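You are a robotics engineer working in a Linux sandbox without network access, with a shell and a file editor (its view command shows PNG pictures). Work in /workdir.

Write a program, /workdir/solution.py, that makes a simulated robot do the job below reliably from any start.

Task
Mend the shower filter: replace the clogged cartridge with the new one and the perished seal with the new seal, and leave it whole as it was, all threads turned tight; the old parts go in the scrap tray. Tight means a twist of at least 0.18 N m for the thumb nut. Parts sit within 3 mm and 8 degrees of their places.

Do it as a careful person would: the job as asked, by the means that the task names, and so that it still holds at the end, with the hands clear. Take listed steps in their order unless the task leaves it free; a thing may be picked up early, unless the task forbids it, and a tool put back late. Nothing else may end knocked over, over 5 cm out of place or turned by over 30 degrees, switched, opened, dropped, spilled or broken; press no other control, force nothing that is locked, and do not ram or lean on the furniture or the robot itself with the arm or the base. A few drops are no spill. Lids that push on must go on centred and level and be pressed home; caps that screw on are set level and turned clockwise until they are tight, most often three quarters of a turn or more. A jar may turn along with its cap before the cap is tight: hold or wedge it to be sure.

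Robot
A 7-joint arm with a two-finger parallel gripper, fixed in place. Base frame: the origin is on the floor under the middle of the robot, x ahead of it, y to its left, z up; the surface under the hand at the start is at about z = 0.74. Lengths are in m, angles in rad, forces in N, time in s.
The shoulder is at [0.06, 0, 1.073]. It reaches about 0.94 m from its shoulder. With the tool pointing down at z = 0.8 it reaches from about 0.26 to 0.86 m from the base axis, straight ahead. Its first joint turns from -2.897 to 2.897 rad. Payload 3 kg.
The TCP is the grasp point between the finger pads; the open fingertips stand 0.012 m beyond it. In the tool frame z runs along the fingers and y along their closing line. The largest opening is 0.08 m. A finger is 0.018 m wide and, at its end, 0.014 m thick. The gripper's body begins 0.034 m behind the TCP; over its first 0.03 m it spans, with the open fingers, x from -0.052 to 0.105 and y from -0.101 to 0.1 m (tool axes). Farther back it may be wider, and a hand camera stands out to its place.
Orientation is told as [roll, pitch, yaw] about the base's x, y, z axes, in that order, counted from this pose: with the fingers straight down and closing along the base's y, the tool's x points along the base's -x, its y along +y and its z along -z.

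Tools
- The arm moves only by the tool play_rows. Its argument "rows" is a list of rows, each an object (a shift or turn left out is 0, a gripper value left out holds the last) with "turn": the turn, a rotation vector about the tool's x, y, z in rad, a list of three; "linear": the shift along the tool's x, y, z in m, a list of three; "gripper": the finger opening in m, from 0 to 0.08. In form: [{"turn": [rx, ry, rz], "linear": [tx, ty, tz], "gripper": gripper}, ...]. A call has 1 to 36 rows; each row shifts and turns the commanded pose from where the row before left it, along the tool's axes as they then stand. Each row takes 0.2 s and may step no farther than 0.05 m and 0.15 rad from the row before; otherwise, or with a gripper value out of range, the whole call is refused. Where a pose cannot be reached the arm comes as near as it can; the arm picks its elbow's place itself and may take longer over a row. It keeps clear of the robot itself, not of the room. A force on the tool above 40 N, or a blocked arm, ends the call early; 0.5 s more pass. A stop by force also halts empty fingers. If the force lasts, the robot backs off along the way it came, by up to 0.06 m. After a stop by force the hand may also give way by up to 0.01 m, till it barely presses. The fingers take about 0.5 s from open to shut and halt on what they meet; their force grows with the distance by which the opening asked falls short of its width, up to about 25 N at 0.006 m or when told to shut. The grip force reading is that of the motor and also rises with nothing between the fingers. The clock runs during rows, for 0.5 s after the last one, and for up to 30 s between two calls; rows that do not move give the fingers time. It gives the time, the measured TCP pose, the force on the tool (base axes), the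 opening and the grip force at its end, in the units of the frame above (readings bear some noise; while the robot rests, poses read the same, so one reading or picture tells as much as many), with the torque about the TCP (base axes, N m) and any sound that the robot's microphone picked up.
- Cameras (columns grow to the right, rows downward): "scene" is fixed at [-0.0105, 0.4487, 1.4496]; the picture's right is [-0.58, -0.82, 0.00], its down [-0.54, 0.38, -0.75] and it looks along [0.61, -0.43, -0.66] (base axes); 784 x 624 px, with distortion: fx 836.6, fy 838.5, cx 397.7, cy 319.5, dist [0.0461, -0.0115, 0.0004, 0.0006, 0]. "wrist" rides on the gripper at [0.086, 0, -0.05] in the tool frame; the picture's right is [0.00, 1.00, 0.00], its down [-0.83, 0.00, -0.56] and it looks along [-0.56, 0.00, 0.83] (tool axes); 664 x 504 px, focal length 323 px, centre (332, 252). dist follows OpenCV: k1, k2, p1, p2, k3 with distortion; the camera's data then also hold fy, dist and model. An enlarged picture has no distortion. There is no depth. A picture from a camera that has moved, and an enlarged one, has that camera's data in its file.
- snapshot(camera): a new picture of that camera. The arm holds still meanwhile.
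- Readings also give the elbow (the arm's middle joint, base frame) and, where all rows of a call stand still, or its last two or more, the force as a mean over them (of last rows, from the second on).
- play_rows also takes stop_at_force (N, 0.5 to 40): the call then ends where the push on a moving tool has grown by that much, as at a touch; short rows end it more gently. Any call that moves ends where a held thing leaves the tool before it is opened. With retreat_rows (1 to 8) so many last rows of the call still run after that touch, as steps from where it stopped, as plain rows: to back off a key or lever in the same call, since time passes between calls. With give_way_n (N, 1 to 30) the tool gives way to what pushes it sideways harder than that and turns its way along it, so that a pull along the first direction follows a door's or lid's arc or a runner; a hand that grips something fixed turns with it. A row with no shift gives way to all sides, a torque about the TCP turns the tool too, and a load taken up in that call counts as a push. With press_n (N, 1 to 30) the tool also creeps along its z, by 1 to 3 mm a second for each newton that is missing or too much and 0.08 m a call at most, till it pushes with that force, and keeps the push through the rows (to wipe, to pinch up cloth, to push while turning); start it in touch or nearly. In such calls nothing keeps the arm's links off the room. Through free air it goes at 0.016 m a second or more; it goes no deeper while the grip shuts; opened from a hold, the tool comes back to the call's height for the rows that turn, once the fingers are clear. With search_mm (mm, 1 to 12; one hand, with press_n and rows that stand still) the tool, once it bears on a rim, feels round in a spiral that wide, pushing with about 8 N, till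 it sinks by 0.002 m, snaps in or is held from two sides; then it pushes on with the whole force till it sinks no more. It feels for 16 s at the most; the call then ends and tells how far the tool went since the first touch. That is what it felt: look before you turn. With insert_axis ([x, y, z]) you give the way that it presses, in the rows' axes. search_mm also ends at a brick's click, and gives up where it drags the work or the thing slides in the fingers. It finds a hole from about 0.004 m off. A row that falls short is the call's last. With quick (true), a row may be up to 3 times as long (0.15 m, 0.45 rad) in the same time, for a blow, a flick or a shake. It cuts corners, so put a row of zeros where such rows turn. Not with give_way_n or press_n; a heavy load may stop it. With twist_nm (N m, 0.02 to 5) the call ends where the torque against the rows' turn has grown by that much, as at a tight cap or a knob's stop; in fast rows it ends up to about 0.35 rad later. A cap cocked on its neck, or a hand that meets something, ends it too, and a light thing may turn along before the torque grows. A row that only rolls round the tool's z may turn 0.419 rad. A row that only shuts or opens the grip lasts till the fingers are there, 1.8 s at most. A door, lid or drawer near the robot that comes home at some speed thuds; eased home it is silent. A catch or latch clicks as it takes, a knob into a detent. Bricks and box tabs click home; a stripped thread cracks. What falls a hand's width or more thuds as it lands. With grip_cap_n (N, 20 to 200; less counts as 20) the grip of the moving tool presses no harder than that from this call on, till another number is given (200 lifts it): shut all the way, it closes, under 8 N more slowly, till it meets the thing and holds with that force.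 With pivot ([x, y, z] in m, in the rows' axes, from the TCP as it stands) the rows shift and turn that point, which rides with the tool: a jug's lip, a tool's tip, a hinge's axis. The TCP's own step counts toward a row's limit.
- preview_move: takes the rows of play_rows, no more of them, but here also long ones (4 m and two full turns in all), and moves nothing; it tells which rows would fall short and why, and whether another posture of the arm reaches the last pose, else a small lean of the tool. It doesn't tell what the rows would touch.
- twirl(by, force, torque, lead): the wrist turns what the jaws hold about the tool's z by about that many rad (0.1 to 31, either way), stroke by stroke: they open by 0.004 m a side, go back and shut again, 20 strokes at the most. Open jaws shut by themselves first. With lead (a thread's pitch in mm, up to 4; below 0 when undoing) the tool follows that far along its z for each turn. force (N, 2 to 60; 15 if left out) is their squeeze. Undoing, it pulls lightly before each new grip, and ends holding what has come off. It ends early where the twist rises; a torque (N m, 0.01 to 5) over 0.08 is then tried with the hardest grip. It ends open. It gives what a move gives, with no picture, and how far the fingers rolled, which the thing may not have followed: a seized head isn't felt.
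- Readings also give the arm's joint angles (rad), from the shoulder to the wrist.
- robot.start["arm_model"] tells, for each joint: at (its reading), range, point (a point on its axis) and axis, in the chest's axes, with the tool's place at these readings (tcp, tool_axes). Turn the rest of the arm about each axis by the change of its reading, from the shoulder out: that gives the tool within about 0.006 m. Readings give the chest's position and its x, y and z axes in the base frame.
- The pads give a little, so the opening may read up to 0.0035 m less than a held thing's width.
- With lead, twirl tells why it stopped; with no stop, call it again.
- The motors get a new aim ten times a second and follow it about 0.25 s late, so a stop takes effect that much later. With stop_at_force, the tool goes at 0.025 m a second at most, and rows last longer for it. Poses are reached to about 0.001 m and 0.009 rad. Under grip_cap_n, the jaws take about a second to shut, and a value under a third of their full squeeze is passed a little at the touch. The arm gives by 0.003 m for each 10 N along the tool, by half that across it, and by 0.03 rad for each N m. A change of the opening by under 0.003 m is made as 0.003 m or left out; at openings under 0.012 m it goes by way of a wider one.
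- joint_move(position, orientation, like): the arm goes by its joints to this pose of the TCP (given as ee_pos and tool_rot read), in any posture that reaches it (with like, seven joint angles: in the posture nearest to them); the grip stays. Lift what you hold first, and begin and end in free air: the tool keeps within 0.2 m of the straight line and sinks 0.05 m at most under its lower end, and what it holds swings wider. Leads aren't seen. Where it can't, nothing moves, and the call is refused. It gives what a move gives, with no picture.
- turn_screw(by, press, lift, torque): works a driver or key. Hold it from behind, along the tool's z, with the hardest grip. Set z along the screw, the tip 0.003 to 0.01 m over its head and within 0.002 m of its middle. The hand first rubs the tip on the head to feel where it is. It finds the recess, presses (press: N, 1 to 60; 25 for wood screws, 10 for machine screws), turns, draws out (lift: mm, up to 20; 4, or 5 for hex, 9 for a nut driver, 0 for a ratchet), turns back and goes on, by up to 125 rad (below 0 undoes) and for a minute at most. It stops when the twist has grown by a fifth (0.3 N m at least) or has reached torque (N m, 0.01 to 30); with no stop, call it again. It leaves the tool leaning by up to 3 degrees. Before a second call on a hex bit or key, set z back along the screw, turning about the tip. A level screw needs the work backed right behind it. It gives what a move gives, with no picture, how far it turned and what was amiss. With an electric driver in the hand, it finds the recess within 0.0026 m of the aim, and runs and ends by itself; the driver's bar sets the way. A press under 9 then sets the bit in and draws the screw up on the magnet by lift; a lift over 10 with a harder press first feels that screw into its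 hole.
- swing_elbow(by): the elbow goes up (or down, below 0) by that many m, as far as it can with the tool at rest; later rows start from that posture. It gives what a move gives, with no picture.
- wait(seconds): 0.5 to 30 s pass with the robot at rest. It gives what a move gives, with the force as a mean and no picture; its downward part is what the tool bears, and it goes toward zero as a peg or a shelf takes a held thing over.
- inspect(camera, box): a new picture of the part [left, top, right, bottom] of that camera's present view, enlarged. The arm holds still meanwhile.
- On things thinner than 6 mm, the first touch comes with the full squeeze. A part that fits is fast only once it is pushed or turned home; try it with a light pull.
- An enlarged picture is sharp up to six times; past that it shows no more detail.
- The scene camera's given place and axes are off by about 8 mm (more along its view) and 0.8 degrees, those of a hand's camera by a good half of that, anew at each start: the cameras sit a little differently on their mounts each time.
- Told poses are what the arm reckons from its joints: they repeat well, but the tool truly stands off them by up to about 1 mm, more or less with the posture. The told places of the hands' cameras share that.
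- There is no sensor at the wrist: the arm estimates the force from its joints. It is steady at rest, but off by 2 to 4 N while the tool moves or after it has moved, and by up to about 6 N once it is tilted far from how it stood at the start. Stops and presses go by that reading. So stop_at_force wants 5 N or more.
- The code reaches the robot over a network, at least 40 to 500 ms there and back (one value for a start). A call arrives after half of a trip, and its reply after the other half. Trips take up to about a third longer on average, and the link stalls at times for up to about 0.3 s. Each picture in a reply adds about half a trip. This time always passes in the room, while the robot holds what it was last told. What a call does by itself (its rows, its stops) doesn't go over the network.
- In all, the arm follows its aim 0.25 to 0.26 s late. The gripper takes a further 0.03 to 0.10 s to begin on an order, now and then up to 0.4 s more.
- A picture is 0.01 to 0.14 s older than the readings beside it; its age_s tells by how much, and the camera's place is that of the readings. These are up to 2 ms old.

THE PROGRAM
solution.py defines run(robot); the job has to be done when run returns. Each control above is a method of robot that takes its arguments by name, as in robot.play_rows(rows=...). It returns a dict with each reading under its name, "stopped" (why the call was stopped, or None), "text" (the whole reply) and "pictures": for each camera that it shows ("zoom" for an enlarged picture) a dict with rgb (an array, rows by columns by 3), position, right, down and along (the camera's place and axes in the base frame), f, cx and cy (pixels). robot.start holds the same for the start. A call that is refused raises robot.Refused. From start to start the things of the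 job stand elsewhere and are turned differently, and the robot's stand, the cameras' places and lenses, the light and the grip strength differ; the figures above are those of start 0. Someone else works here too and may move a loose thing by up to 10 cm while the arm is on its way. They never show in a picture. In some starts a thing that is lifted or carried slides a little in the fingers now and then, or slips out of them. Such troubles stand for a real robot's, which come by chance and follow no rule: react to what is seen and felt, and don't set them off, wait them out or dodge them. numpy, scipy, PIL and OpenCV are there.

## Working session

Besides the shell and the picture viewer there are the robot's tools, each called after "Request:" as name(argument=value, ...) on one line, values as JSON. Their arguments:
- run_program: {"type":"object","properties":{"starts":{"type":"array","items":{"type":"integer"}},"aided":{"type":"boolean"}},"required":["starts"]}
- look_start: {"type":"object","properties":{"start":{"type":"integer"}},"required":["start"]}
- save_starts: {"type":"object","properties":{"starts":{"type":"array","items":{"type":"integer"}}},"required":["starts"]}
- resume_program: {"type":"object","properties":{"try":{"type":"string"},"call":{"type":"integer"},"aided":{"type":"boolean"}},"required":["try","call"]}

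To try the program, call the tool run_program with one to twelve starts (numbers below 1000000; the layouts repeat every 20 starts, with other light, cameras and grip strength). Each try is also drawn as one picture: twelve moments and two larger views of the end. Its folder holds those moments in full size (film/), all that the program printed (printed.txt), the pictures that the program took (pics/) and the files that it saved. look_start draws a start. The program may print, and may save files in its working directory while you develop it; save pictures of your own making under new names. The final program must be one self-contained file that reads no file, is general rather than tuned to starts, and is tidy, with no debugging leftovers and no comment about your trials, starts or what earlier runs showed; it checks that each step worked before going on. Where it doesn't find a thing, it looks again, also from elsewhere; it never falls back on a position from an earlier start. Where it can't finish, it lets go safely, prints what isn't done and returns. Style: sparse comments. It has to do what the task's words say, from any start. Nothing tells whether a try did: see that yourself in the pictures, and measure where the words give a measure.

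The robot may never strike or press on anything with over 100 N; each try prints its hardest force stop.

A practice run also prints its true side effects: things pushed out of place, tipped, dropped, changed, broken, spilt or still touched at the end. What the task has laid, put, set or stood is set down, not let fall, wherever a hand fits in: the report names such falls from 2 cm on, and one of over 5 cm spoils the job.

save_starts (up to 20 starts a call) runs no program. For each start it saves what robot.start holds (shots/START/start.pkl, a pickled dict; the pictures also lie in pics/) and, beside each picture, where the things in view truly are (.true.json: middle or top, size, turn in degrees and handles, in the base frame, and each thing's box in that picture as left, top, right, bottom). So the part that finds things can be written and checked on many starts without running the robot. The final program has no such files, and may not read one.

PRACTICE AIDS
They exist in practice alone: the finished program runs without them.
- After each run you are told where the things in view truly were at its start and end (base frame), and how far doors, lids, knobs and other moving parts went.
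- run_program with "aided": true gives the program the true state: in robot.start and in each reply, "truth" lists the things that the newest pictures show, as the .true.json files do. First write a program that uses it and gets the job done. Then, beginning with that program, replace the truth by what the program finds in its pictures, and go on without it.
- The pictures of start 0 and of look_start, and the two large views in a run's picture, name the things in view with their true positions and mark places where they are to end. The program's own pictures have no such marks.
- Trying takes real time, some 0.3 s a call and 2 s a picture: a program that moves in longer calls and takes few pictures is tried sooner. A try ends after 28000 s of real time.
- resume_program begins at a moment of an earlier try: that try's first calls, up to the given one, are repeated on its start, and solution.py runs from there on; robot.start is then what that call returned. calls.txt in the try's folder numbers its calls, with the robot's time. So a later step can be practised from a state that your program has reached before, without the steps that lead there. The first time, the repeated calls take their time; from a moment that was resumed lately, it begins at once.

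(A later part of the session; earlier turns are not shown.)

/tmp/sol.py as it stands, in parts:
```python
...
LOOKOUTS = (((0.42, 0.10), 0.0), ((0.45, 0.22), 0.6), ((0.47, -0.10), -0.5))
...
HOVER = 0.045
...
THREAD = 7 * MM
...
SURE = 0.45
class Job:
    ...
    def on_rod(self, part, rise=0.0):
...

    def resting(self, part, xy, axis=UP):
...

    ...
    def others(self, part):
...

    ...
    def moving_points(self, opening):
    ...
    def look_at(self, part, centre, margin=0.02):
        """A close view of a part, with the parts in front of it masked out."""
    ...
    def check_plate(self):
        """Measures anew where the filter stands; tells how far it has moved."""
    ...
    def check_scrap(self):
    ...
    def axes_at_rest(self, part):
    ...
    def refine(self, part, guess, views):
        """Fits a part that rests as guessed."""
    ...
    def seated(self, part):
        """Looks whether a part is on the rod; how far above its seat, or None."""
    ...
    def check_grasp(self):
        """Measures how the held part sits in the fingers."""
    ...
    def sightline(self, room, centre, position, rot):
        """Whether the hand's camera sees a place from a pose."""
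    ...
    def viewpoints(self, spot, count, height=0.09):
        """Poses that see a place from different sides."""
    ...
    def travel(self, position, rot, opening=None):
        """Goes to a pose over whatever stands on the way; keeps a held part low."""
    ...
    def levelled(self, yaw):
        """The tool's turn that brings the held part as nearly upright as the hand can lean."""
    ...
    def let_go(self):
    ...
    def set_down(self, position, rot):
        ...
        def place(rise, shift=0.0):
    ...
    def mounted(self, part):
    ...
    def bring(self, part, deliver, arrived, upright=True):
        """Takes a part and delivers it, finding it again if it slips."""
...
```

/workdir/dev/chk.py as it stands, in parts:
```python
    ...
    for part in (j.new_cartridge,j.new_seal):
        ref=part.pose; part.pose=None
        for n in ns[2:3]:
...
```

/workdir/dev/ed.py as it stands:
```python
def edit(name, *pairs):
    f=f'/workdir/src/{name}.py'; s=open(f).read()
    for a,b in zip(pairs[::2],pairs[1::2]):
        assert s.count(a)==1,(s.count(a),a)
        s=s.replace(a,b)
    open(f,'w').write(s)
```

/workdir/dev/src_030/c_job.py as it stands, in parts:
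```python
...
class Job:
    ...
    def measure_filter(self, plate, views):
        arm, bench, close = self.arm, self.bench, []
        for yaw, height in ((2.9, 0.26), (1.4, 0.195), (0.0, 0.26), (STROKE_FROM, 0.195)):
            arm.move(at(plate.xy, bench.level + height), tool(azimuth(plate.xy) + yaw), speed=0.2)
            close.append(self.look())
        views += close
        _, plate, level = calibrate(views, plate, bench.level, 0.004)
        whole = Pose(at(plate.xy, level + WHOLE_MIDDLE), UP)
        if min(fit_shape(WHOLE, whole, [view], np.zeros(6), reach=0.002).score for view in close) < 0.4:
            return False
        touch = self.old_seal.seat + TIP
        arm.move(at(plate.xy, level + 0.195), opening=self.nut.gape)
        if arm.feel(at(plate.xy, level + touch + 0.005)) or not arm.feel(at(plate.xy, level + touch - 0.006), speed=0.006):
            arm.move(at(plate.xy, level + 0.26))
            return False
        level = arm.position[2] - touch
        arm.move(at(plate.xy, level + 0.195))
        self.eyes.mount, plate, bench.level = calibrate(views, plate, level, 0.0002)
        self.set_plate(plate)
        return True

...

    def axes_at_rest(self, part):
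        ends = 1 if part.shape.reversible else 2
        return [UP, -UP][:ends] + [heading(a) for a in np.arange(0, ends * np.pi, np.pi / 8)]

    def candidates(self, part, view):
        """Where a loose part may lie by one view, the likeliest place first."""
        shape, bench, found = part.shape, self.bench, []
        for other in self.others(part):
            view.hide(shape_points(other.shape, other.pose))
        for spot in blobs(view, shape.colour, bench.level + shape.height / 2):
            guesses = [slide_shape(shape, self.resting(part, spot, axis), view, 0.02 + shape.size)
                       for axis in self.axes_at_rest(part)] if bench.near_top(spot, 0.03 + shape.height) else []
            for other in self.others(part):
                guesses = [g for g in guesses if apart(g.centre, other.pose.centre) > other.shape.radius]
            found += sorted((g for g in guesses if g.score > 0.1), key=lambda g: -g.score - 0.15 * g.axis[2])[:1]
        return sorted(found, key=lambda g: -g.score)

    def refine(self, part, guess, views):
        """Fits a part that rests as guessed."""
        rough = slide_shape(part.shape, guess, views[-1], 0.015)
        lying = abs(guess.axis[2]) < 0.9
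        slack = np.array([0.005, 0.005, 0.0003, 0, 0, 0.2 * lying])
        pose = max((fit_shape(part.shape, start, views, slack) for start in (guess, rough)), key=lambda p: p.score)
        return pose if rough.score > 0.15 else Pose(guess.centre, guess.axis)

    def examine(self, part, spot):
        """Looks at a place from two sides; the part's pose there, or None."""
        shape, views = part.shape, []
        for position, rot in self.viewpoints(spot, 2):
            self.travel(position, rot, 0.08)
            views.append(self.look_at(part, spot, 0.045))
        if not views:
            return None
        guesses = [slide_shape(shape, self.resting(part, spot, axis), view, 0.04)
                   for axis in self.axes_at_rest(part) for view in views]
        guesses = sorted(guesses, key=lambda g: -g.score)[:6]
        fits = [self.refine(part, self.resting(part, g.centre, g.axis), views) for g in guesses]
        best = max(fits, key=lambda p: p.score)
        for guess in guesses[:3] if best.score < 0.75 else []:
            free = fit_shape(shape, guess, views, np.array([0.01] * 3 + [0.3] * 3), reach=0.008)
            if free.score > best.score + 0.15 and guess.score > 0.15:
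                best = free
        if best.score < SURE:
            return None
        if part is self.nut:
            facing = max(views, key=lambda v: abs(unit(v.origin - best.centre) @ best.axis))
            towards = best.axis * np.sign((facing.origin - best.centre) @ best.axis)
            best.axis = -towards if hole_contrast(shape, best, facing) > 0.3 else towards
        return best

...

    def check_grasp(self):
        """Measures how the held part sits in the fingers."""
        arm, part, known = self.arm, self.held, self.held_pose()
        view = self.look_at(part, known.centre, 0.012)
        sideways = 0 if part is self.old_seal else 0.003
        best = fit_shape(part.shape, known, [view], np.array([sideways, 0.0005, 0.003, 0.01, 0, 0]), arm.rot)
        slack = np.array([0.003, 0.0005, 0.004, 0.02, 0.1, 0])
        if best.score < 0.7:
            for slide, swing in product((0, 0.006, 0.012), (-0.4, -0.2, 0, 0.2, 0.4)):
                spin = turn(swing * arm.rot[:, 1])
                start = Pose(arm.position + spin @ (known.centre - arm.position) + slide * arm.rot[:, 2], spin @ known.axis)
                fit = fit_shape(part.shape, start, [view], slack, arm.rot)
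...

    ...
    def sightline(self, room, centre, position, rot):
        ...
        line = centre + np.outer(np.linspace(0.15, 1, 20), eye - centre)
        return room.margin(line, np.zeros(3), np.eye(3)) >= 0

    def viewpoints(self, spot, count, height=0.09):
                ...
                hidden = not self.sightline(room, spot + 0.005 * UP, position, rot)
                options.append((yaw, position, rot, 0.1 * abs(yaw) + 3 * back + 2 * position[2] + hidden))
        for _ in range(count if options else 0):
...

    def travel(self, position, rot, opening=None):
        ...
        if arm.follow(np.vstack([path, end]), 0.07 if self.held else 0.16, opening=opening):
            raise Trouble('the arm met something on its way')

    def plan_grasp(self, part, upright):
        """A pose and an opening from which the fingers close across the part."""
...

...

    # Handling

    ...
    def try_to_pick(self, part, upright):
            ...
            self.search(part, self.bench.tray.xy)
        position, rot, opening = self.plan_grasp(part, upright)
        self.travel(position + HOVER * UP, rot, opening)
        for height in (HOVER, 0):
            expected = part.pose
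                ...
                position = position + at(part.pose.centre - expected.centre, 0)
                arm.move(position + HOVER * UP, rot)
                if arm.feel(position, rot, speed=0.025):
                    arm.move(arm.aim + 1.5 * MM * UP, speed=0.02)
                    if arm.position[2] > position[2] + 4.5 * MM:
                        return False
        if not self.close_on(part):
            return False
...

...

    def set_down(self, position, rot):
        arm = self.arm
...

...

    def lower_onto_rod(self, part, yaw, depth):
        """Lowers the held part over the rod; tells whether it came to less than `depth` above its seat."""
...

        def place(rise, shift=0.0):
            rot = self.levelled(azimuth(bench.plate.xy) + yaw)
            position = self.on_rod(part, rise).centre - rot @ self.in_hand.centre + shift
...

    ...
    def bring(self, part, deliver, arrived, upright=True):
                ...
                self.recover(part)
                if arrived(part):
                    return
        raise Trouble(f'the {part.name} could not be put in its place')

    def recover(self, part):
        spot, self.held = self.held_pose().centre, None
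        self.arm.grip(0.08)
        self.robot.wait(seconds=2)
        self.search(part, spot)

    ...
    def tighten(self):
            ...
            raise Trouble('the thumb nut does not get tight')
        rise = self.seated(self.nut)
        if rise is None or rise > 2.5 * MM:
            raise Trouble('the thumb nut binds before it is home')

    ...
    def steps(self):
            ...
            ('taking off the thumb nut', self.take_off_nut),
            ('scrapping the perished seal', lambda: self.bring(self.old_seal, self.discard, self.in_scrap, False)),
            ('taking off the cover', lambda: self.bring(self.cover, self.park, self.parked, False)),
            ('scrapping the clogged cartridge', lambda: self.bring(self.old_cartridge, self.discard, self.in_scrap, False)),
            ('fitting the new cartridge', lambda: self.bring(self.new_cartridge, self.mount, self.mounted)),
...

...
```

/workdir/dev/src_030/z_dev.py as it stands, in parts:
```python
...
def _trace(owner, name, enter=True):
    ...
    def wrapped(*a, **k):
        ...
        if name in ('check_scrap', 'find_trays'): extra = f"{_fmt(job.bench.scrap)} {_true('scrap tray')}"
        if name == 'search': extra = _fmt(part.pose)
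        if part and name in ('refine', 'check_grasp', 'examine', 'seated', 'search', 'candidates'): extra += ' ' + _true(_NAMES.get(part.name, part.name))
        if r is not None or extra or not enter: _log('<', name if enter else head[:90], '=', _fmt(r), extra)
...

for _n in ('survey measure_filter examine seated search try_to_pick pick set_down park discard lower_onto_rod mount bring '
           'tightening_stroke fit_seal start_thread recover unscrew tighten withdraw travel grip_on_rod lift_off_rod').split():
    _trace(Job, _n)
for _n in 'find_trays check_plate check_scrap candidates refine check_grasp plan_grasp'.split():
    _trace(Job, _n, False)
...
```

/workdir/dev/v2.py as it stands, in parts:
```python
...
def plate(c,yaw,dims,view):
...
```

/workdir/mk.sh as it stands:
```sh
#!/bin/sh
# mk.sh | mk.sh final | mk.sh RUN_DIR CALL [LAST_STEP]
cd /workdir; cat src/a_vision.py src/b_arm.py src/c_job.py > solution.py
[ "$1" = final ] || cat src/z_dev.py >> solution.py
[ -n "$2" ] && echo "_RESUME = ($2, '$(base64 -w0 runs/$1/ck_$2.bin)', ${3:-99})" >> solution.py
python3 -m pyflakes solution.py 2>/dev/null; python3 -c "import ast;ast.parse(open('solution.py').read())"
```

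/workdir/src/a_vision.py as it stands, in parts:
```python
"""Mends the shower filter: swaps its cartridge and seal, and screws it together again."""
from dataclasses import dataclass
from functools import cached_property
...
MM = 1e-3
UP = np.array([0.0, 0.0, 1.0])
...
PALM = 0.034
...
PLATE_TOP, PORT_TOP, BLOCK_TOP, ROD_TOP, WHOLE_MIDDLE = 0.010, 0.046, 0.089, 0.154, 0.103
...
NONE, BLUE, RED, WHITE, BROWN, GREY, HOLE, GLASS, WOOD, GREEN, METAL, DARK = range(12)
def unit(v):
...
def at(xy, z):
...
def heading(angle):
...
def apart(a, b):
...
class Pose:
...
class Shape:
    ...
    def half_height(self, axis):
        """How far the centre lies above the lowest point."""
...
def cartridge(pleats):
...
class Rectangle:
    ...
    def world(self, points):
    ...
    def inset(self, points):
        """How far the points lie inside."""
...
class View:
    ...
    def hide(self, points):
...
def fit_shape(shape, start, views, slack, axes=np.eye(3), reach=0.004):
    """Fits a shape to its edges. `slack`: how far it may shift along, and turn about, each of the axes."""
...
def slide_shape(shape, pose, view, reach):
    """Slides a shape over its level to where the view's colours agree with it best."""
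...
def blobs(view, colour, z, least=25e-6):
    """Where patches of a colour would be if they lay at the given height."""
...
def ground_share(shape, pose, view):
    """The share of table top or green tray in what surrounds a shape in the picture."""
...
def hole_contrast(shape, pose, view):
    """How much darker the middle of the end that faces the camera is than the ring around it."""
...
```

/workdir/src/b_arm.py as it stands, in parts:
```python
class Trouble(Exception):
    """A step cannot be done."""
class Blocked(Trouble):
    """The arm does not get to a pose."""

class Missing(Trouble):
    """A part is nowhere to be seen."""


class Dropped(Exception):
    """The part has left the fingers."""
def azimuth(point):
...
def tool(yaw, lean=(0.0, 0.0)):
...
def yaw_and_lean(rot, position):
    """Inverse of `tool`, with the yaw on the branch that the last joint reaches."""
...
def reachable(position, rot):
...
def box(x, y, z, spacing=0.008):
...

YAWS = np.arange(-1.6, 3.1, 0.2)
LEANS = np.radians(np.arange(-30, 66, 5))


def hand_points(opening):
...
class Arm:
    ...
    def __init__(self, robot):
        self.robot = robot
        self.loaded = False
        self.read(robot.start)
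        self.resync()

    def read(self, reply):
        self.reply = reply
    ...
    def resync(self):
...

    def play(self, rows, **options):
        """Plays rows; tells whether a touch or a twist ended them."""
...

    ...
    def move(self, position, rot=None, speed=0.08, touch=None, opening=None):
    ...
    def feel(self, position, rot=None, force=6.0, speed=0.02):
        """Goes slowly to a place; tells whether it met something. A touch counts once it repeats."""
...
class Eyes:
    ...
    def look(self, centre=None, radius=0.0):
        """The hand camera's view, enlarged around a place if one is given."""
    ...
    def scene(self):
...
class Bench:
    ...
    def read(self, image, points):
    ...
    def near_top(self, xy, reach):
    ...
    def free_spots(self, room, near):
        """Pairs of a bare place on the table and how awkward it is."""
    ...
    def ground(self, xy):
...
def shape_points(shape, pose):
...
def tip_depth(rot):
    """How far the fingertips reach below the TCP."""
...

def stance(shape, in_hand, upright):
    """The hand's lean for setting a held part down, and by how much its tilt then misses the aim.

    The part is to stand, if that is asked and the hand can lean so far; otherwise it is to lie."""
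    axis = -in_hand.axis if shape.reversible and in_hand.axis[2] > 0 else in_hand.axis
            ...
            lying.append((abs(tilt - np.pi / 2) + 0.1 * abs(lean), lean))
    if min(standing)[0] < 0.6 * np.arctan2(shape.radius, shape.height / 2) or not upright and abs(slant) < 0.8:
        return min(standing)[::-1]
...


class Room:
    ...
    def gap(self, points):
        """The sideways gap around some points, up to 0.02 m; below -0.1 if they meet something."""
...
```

```bash
cd /workdir/dev && python3 - <<'E'
from ed import edit
import re
def between(name,a,b,new):
    f=f'/workdir/src/{name}.py'; s=open(f).read(); i=s.index(a); j=s.index(b,i); assert s.count(a)==1
    open(f,'w').write(s[:i]+new+s[j:])
edit('b_arm',
'def stance(shape, in_hand, upright):','def stance(shape, in_hand):',
'The part is to stand, if that is asked and the hand can lean so far; otherwise it is to lie."""','The aim is that it stands, if the hand can lean so far, and otherwise that it lies."""',
' or not upright and abs(slant) < 0.8:',':',
'''        self.loaded = False
        self.read(robot.start)
''','''        self.loaded, self.missed = False, []
        self.read(robot.start)
''',
'''                self.resync()
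                raise Blocked(''','''                self.resync()
                self.missed.append((end, end_rot))
                raise Blocked(''',
'''    def play(self, rows''','''    def setbacks(self, position, rot):
        """How often the arm has failed to get to a pose like this."""
        return sum(apart(position, p) < 0.05 and Rotation.from_matrix(rot.T @ r).magnitude() < 0.3 for p, r in self.missed)

    def play(self, rows''')
edit('c_job',
'''YAWS = np.arange(-1.6, 3.1, 0.2)
LEANS = np.radians(np.arange(-25, 51, 5))
''','',
'''if arm.feel(at(plate.xy, level + touch + 0.005)) or not arm.feel(at(plate.xy, level + touch - 0.006), speed=0.006):''',
'''if arm.feel(at(plate.xy, level + touch + 0.01)) or not arm.feel(at(plate.xy, level + touch - 0.014), speed=0.006):''',
'''        return room.margin(line, np.zeros(3), np.eye(3)) >= 0''','''        return room.gap(line) >= 0''',
'''                options.append((yaw, position, rot, 0.1 * abs(yaw) + 3 * back + 2 * position[2] + hidden))''',
'''                cost = 0.1 * abs(yaw) + 3 * back + 2 * position[2] + hidden + self.arm.setbacks(position, rot)
                options.append((yaw, position, rot, cost))''',
'''            raise Trouble('the arm met something on its way')''','''            arm.missed.append((position, rot))
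            raise Blocked('the arm met something on its way')''',
'''            rot = self.levelled(azimuth(bench.plate.xy) + yaw)''','''            rot = tool(azimuth(bench.plate.xy) + yaw, (0, stance(part.shape, self.in_hand)[0]))''',
'''                if arrived(part):
                    return
        raise''','''                if arrived(part):
                    return
            except Blocked:
                continue
        raise''',
'''        self.robot.wait(seconds=2)
''','''        self.arm.move(at(self.arm.aim, max(self.arm.aim[2], self.bench.level + 0.12)))
''',
'''lambda: self.bring(self.old_seal, self.discard, self.in_scrap, False)''','lambda: self.scrap(self.old_seal)',
'''lambda: self.bring(self.old_cartridge, self.discard, self.in_scrap, False)''','lambda: self.scrap(self.old_cartridge)',
)
between('c_job','    def axes_at_rest','    def refine','''    def axes_at_rest(self, part):
        ends = 1 if part.shape.reversible else 2
        step = np.pi / (16 if part is self.cover else 8)
        return [UP, -UP][:ends] + [heading(a) for a in np.arange(0, ends * np.pi, step)]

    def candidates(self, part, view):
        """Where a loose part may lie by one view, the likeliest place first."""
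        shape, bench, room, found = part.shape, self.bench, self.room(part), []
        for other in self.others(part):
            view.hide(shape_points(other.shape, other.pose))
        for spot in blobs(view, shape.colour, bench.level + shape.height / 2):
            if not bench.near_top(spot, 0.03 + shape.height):
                continue
            for axis in self.axes_at_rest(part):
                guess = slide_shape(shape, self.resting(part, spot, axis), view, 0.02 + shape.size)
                if max(bench.plate.inset(guess.centre), bench.scrap.inset(guess.centre)) < -0.01:
                    guess.score *= min(1, ground_share(shape, guess, view) / 0.6)
                if guess.score > 0.15 and room.gap(guess.centre[None] + 0.01 * UP) >= 0:
                    found.append(guess)
        found.sort(key=lambda g: -g.score - 0.15 * abs(g.axis[2]))
        return [g for i, g in enumerate(found) if all(apart(g.centre, f.centre) > shape.size for f in found[:i])]

''')
between('c_job','    def examine','    def check_grasp','''    def recognise(self, part, spot, views):
        """The pose of a part that lies near a place, or None."""
        shape = part.shape

        def merit(pose):
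            return pose.score + np.mean([slide_shape(shape, pose, view, 0).score for view in views])

        guesses = [slide_shape(shape, self.resting(part, spot, axis), view, 0.04)
                   for axis in self.axes_at_rest(part) for view in views]
        guesses = sorted(guesses, key=lambda g: -g.score - 0.15 * abs(g.axis[2]))[:8]
        best = max((self.refine(part, self.resting(part, g.centre, g.axis), views) for g in guesses), key=merit)
        for guess in guesses[:4] if best.score < 0.7 and guesses[3].score > 0.15 else []:
            leaning = fit_shape(shape, guess, views, np.array([0.01] * 3 + [0.3] * 3), reach=0.008)
            if merit(leaning) > merit(best) + 0.2:
                best = leaning
        if part is self.nut:
            facing = max(views, key=lambda v: abs(unit(v.origin - best.centre) @ best.axis))
            towards = best.axis * np.sign((facing.origin - best.centre) @ best.axis)
            best.axis = -towards if hole_contrast(shape, best, facing) > 0.3 else towards
        return best if best.score > SURE else None

    def examine(self, part, spot):
        """Looks at a place from two sides; the part's pose there, or None."""
        views = []
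        for position, rot in self.viewpoints(spot, 2):
            with suppress(Blocked):
                self.travel(position, rot, 0.08)
                views.append(self.look_at(part, spot, 0.045))
        return self.recognise(part, spot, views) if views else None

    def look_on_rod(self, part):
        """Looks whether a part is on the rod, or lies beside it on the cover; sets its pose."""
        shape, seat = part.shape, self.on_rod(part)
        self.stack = [p for p in self.stack if p is not part]
        part.pose = None
        self.travel(at(seat.centre, self.bench.level + ROD_TOP + HOVER), tool(azimuth(seat.centre)), 0.08)
        self.check_plate()
        view = self.eyes.look(seat.centre, shape.size + 0.02)
        guesses = [self.on_rod(part, rise) for rise in np.arange(0, ROD_TOP - part.seat + THREAD / 2, THREAD)]
        for sideways, tilt in ((0.001, 0.02), (0.004, 0.2)):
            slack = np.array([sideways, sideways, 0.005, tilt, tilt, 0])
            pose = max((fit_shape(shape, guess, [view], slack) for guess in guesses), key=lambda p: p.score)
            if pose.score > SURE and apart(pose.centre, seat.centre) < 0.008:
                part.pose = self.on_rod(part, pose.centre[2] - seat.centre[2])
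                self.stack.append(part)
                return
        if self.cover in self.stack and shape.colour != BLUE:
            pose = self.refine(part, slide_shape(shape, seat, view, 0.035), [view])
            part.pose = pose if pose.score > SURE else None

    def overviews(self, near):
        """Views of a place, then of the whole table."""
        lookouts = self.viewpoints(at(near, self.bench.level), 2, height=0.22)
        lookouts += [(at(xy, self.bench.level + 0.36), tool(yaw + twist)) for twist in (0, 2.6) for xy, yaw in LOOKOUTS]
        for position, rot in lookouts:
            with suppress(Blocked):
                self.travel(position, rot, 0.08)
            yield self.look()
        yield self.eyes.scene()

    def search(self, part, near):
        """Finds a part that is not where it was."""
        part.pose, tried = None, []
        if apart(near, self.bench.plate.xy) < 0.04:
            self.look_on_rod(part)
            if part.pose is not None:
                return
        for view in self.overviews(near):
            for guess in self.candidates(part, view)[:2]:
                if sum(apart(guess.centre, spot) < 0.02 for spot in tried) < 2:
                    tried.append(guess.centre)
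                    part.pose = self.examine(part, guess.centre)
                    if part.pose is not None:
                        return
        raise Trouble(f'the {part.name} was not found')

''')
between('c_job','    def plan_grasp','    # Handling','''    def grasp_point(self, part, rot):
        """Where the TCP takes a part with palm and fingertips clear; None if the pads would miss it."""
        shape, pose = part.shape, part.pose
        body = shape_points(shape, pose)
        if abs(pose.axis[2]) > 0.97:
            position = pose.centre + (part.hold - shape.height / 2) * pose.axis * np.sign(pose.axis[2])
        else:
            position = pose.centre + max(shape.height / 2 - 0.018, 0) * pose.axis
        position -= rot[:, 2] * max(0, 2 * MM - PALM - np.min((body - position) @ rot[:, 2]))
        position[2] = max(position[2], body[:, 2].min() + 1.4 * MM + tip_depth(rot))
        return position if np.linalg.norm(np.cross(position - pose.centre, pose.axis)) < 0.008 else None

    def plan_grasp(self, part, upright):
        """A pose and an opening from which the fingers close across the part, and a free height above it."""
        shape, pose, room, options = part.shape, part.pose, self.room(part), []
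        standing = abs(pose.axis[2]) > 0.97
        yaws = azimuth(pose.centre) + YAWS if standing else azimuth(pose.axis) + np.array([0, np.pi])
        as_wanted = standing and (shape.tilt(pose.axis) < 1 or not upright)
        for leans in ([0.0], LEANS) if as_wanted else (LEANS,):
            for yaw, lean in product(yaws, leans):
                rot = tool(yaw, (0, lean))
                position = self.grasp_point(part, rot)
                if position is None or not (reachable(position, rot) and reachable(position + HOVER * UP, rot)):
                    continue
                cost = 0.004 * abs(lean) + 0.002 * abs(yaw_and_lean(rot, position)[0] - azimuth(position))
                cost += 0.02 * upright * stance(shape, Pose((pose.centre - position) @ rot, pose.axis @ rot))[1]
                cost += 0.01 * (not self.sightline(room, pose.centre + shape.height / 2 * UP, position + HOVER * UP, rot))
                cost += 0.05 * self.arm.setbacks(position, rot)
                for opening in (part.gape, 2 * shape.radius + 0.007):
                    margin = 0.02 if part in self.stack else room.margin(hand_points(opening), position, rot)
                    options.append((margin - cost - (part.gape - opening), position, rot, opening))
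            if any(option[0] > -0.05 for option in options):
                break
        if not options:
            raise Trouble(f'the {part.name} is out of reach')
        _, position, rot, opening = max(options, key=lambda option: option[0])
        hover = HOVER
        while part not in self.stack and room.margin(hand_points(opening), position + hover * UP, rot) < 0:
            hover += 0.02
        return position, rot, opening, hover

    def release_point(self, xy, rot):
        """Where the TCP is when the held part, or else a fingertip, meets the ground at a place."""
        position = self.resting(self.held, xy, rot @ self.in_hand.axis).centre - rot @ self.in_hand.centre
        return at(position, max(position[2], self.bench.ground(xy) + tip_depth(rot)))

    def plan_release(self, spots, lean):
        """The best of some (xy, cost) spots for the held part, and the tool's turn there."""
        room, points, options = self.room(), self.moving_points(self.held.gape), []
        for (xy, cost), yaw in product(spots, YAWS[::2]):
            rot = tool(azimuth(xy) + yaw, (0, lean))
            position = self.release_point(xy, rot)
            if reachable(position, rot) and reachable(position + 2 * HOVER * UP, rot):
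                margin = room.margin(points, position + 2 * MM * UP, rot)
                options.append((margin - cost - 0.002 * abs(yaw) - 0.05 * self.arm.setbacks(position, rot), xy, rot))
        if not options:
            raise Trouble(f'there is no place for the {self.held.name}')
        return max(options, key=lambda option: option[0])[1:]

''')
edit('c_job',
'''        position, rot, opening = self.plan_grasp(part, upright)
        self.travel(position + HOVER * UP, rot, opening)
        for height in (HOVER, 0):''','''        position, rot, opening, hover = self.plan_grasp(part, upright)
        self.travel(position + hover * UP, rot, opening)
        for height in (hover, 0):''',
'''                arm.move(position + HOVER * UP, rot)
''','''                arm.move(position + hover * UP, rot)
''',
'''position[2] + 4.5 * MM:
                        return False''','''position[2] + 4.5 * MM:
                        arm.missed.append((position, rot))
                        return False''',
'''        rise = self.seated(self.nut)
        if rise is None or rise > 2.5 * MM:
''','''        self.look_on_rod(self.nut)
        if not self.mounted(self.nut):
''')
between('c_job','    def set_down','    def lower_onto_rod','''    def set_down(self, xy, rot):
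        arm = self.arm
        self.check_grasp()
        position = self.release_point(xy, rot)
        arm.move(position + 0.008 * UP, rot, speed=0.025, touch=8)
        if not arm.feel(position - 0.008 * UP, rot, force=5, speed=0.008):
            arm.feel(position - 0.02 * UP, rot, force=5, speed=0.008)
        self.let_go()

    def park(self, part):
        """Sets the held part on a free piece of the table, standing if that can be done."""
        spots = self.bench.free_spots(self.room(), self.arm.aim)
        xy, rot = self.plan_release(spots, stance(part.shape, self.in_hand)[0])
        self.travel(self.release_point(xy, rot) + 0.025 * UP, rot)
        self.set_down(xy, rot)
        stands = part.shape.tilt(part.pose.axis) < 0.8
        self.arm.move(self.arm.aim + HOVER * UP)
        part.pose = self.refine(part, self.resting(part, xy), [self.look_at(part, part.pose.centre)])
        if not stands or part.pose.score < SURE:
            self.search(part, xy)
        return True

    def scrap_spots(self, part):
        """Places in the scrap tray. The seal goes to one side, to leave the middle to the cartridge."""
        spots = self.bench.scrap.world(box((-0.05, 0.05), (-0.03, 0.03), (0, 0), 0.0101)[:, :2])
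        near = [xy for xy in spots if reachable(at(xy, self.bench.level + 0.13), tool(azimuth(xy)))]
        away, weight = (0.045, 0.6) if part is self.old_seal else (0.0, 0.1)
        return [(xy, weight * abs(apart(xy, np.mean(near, axis=0)) - away)) for xy in near]

    def discard(self, part):
        """Sets the held part in the scrap tray."""
        for _ in range(4):
            xy, rot = self.plan_release(self.scrap_spots(part), 0.0)
            self.travel(self.release_point(xy, rot) + 0.055 * UP, rot)
            if self.check_scrap() < 0.008:
                break
        self.set_down(xy, rot)
        low = part.pose.centre[2] - part.shape.half_height(part.pose.axis) < self.bench.level + 0.016
        return low and self.in_scrap(part)

    def in_scrap(self, part):
        return part not in self.stack and self.bench.scrap.inset(part.pose.centre) > part.shape.radius / 2

    def scrap(self, part):
        """Once an old part is off the filter, the mending can go on without it."""
        try:
            self.bring(part, self.discard, self.in_scrap, upright=False)
        except Trouble as trouble:
            if self.held or part in self.stack:
                raise
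            print(f'Not done: the {part.name} may not be in the scrap tray ({trouble}).')

''')
edit('b_arm','''class Missing(Trouble):
    """A part is nowhere to be seen."""


''','')
edit('a_vision','from dataclasses import','from contextlib import suppress\nfrom dataclasses import')
edit('z_dev','examine seated search','examine look_on_rod search',"'seated', 'search'","'look_on_rod', 'search'","if name == 'search':","if name in ('search', 'look_on_rod'):",
'check_grasp plan_grasp','check_grasp plan_grasp plan_release')
E
cd .. && ./mk.sh; grep -n 'seated' src/*.py; cd dev; sed -i 's/ref=part.pose;/ref=part.pose or Pose(np.array(T[part.name].get("middle",[0,0,0])) if part.name in T else np.zeros(3),UP);/' chk.py; python3 chk.py
```

```text
/028_start2 views 7 filter err 8 | 1 err 1 z1 s0.86 next 0.00 | 1 err 0 z1 s0.67 next 0.00
/028_start3 views 7 filter err 7 | 1 err 2 z1 s0.84 next 0.00 | 1 err 0 z1 s0.63 next 0.00
/028_start4 views 7 filter err 11 | 1 err 1 z1 s0.90 next 0.00 | 1 err 0 z1 s0.73 next 0.00
/029_start1 views 7 filter err 9 | 2 err 1 z1 s0.89 next 0.19 | 1 err 0 z1 s0.69 next 0.00
029_start10 views 7 filter err 3 | 1 err 2 z1 s0.85 next 0.00 | 1 err 0 z1 s0.73 next 0.00
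029_start11 views 7 filter err 5 | 2 err 0 z1 s0.83 next 0.23 | 1 err 0 z1 s0.70 next 0.00
/029_start5 views 21 filter err 8 | 2 err 1 z1 s0.78 next 0.16 | 1 err 1 z1 s0.75 next 0.00
/029_start6 views 7 filter err 5 | 2 err 0 z1 s0.84 next 0.17 | 1 err 0 z1 s0.57 next 0.00
/029_start7 views 7 filter err 2 | 1 err 2 z1 s0.85 next 0.00 | 1 err 0 z1 s0.68 next 0.00
/029_start8 views 7 filter err 1 | 1 err 0 z1 s0.85 next 0.00 | 1 err 0 z1 s0.61 next 0.00
/029_start9 views 14 filter err 3 | 1 err 582 z1 s0.84 next 0.00 | 1 err 6 z0 s0.81 next 0.00
/030_start0 views 7 filter err 2 | 2 err 0 z1 s0.83 next 0.30 | 1 err 0 z0 s0.85 next 0.00
030_start12 views 7 filter err 5 | 1 err 1 z1 s0.88 next 0.00 | 1 err 0 z1 s0.67 next 0.00
030_start13 views 7 filter err 3 | 2 err 0 z1 s0.83 next 0.16 | 1 err 0 z0 s0.81 next 0.00
030_start14 views 7 filter err 6 | 1 err 2 z1 s0.86 next 0.00 | 1 err 0 z1 s0.71 next 0.00
030_start15 views 7 filter err 2 | 2 err 1 z1 s0.82 next 0.20 | 1 err 0 z1 s0.68 next 0.00
030_start16 views 7 filter err 9 | 2 err 1 z1 s0.83 next 0.19 | 1 err 0 z1 s0.73 next 0.00
030_start17 views 7 filter err 8 | 2 err 1 z1 s0.82 next 0.19 | 1 err 0 z1 s0.63 next 0.00
030_start18 views 14 filter err 3 | 1 err 2 z1 s0.76 next 0.00 | 1 err 0 z1 s0.70 next 0.00
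030_start19 views 7 filter err 4 | 2 err 1 z1 s0.86 next 0.22 | 1 err 0 z1 s0.62 next 0.00
```

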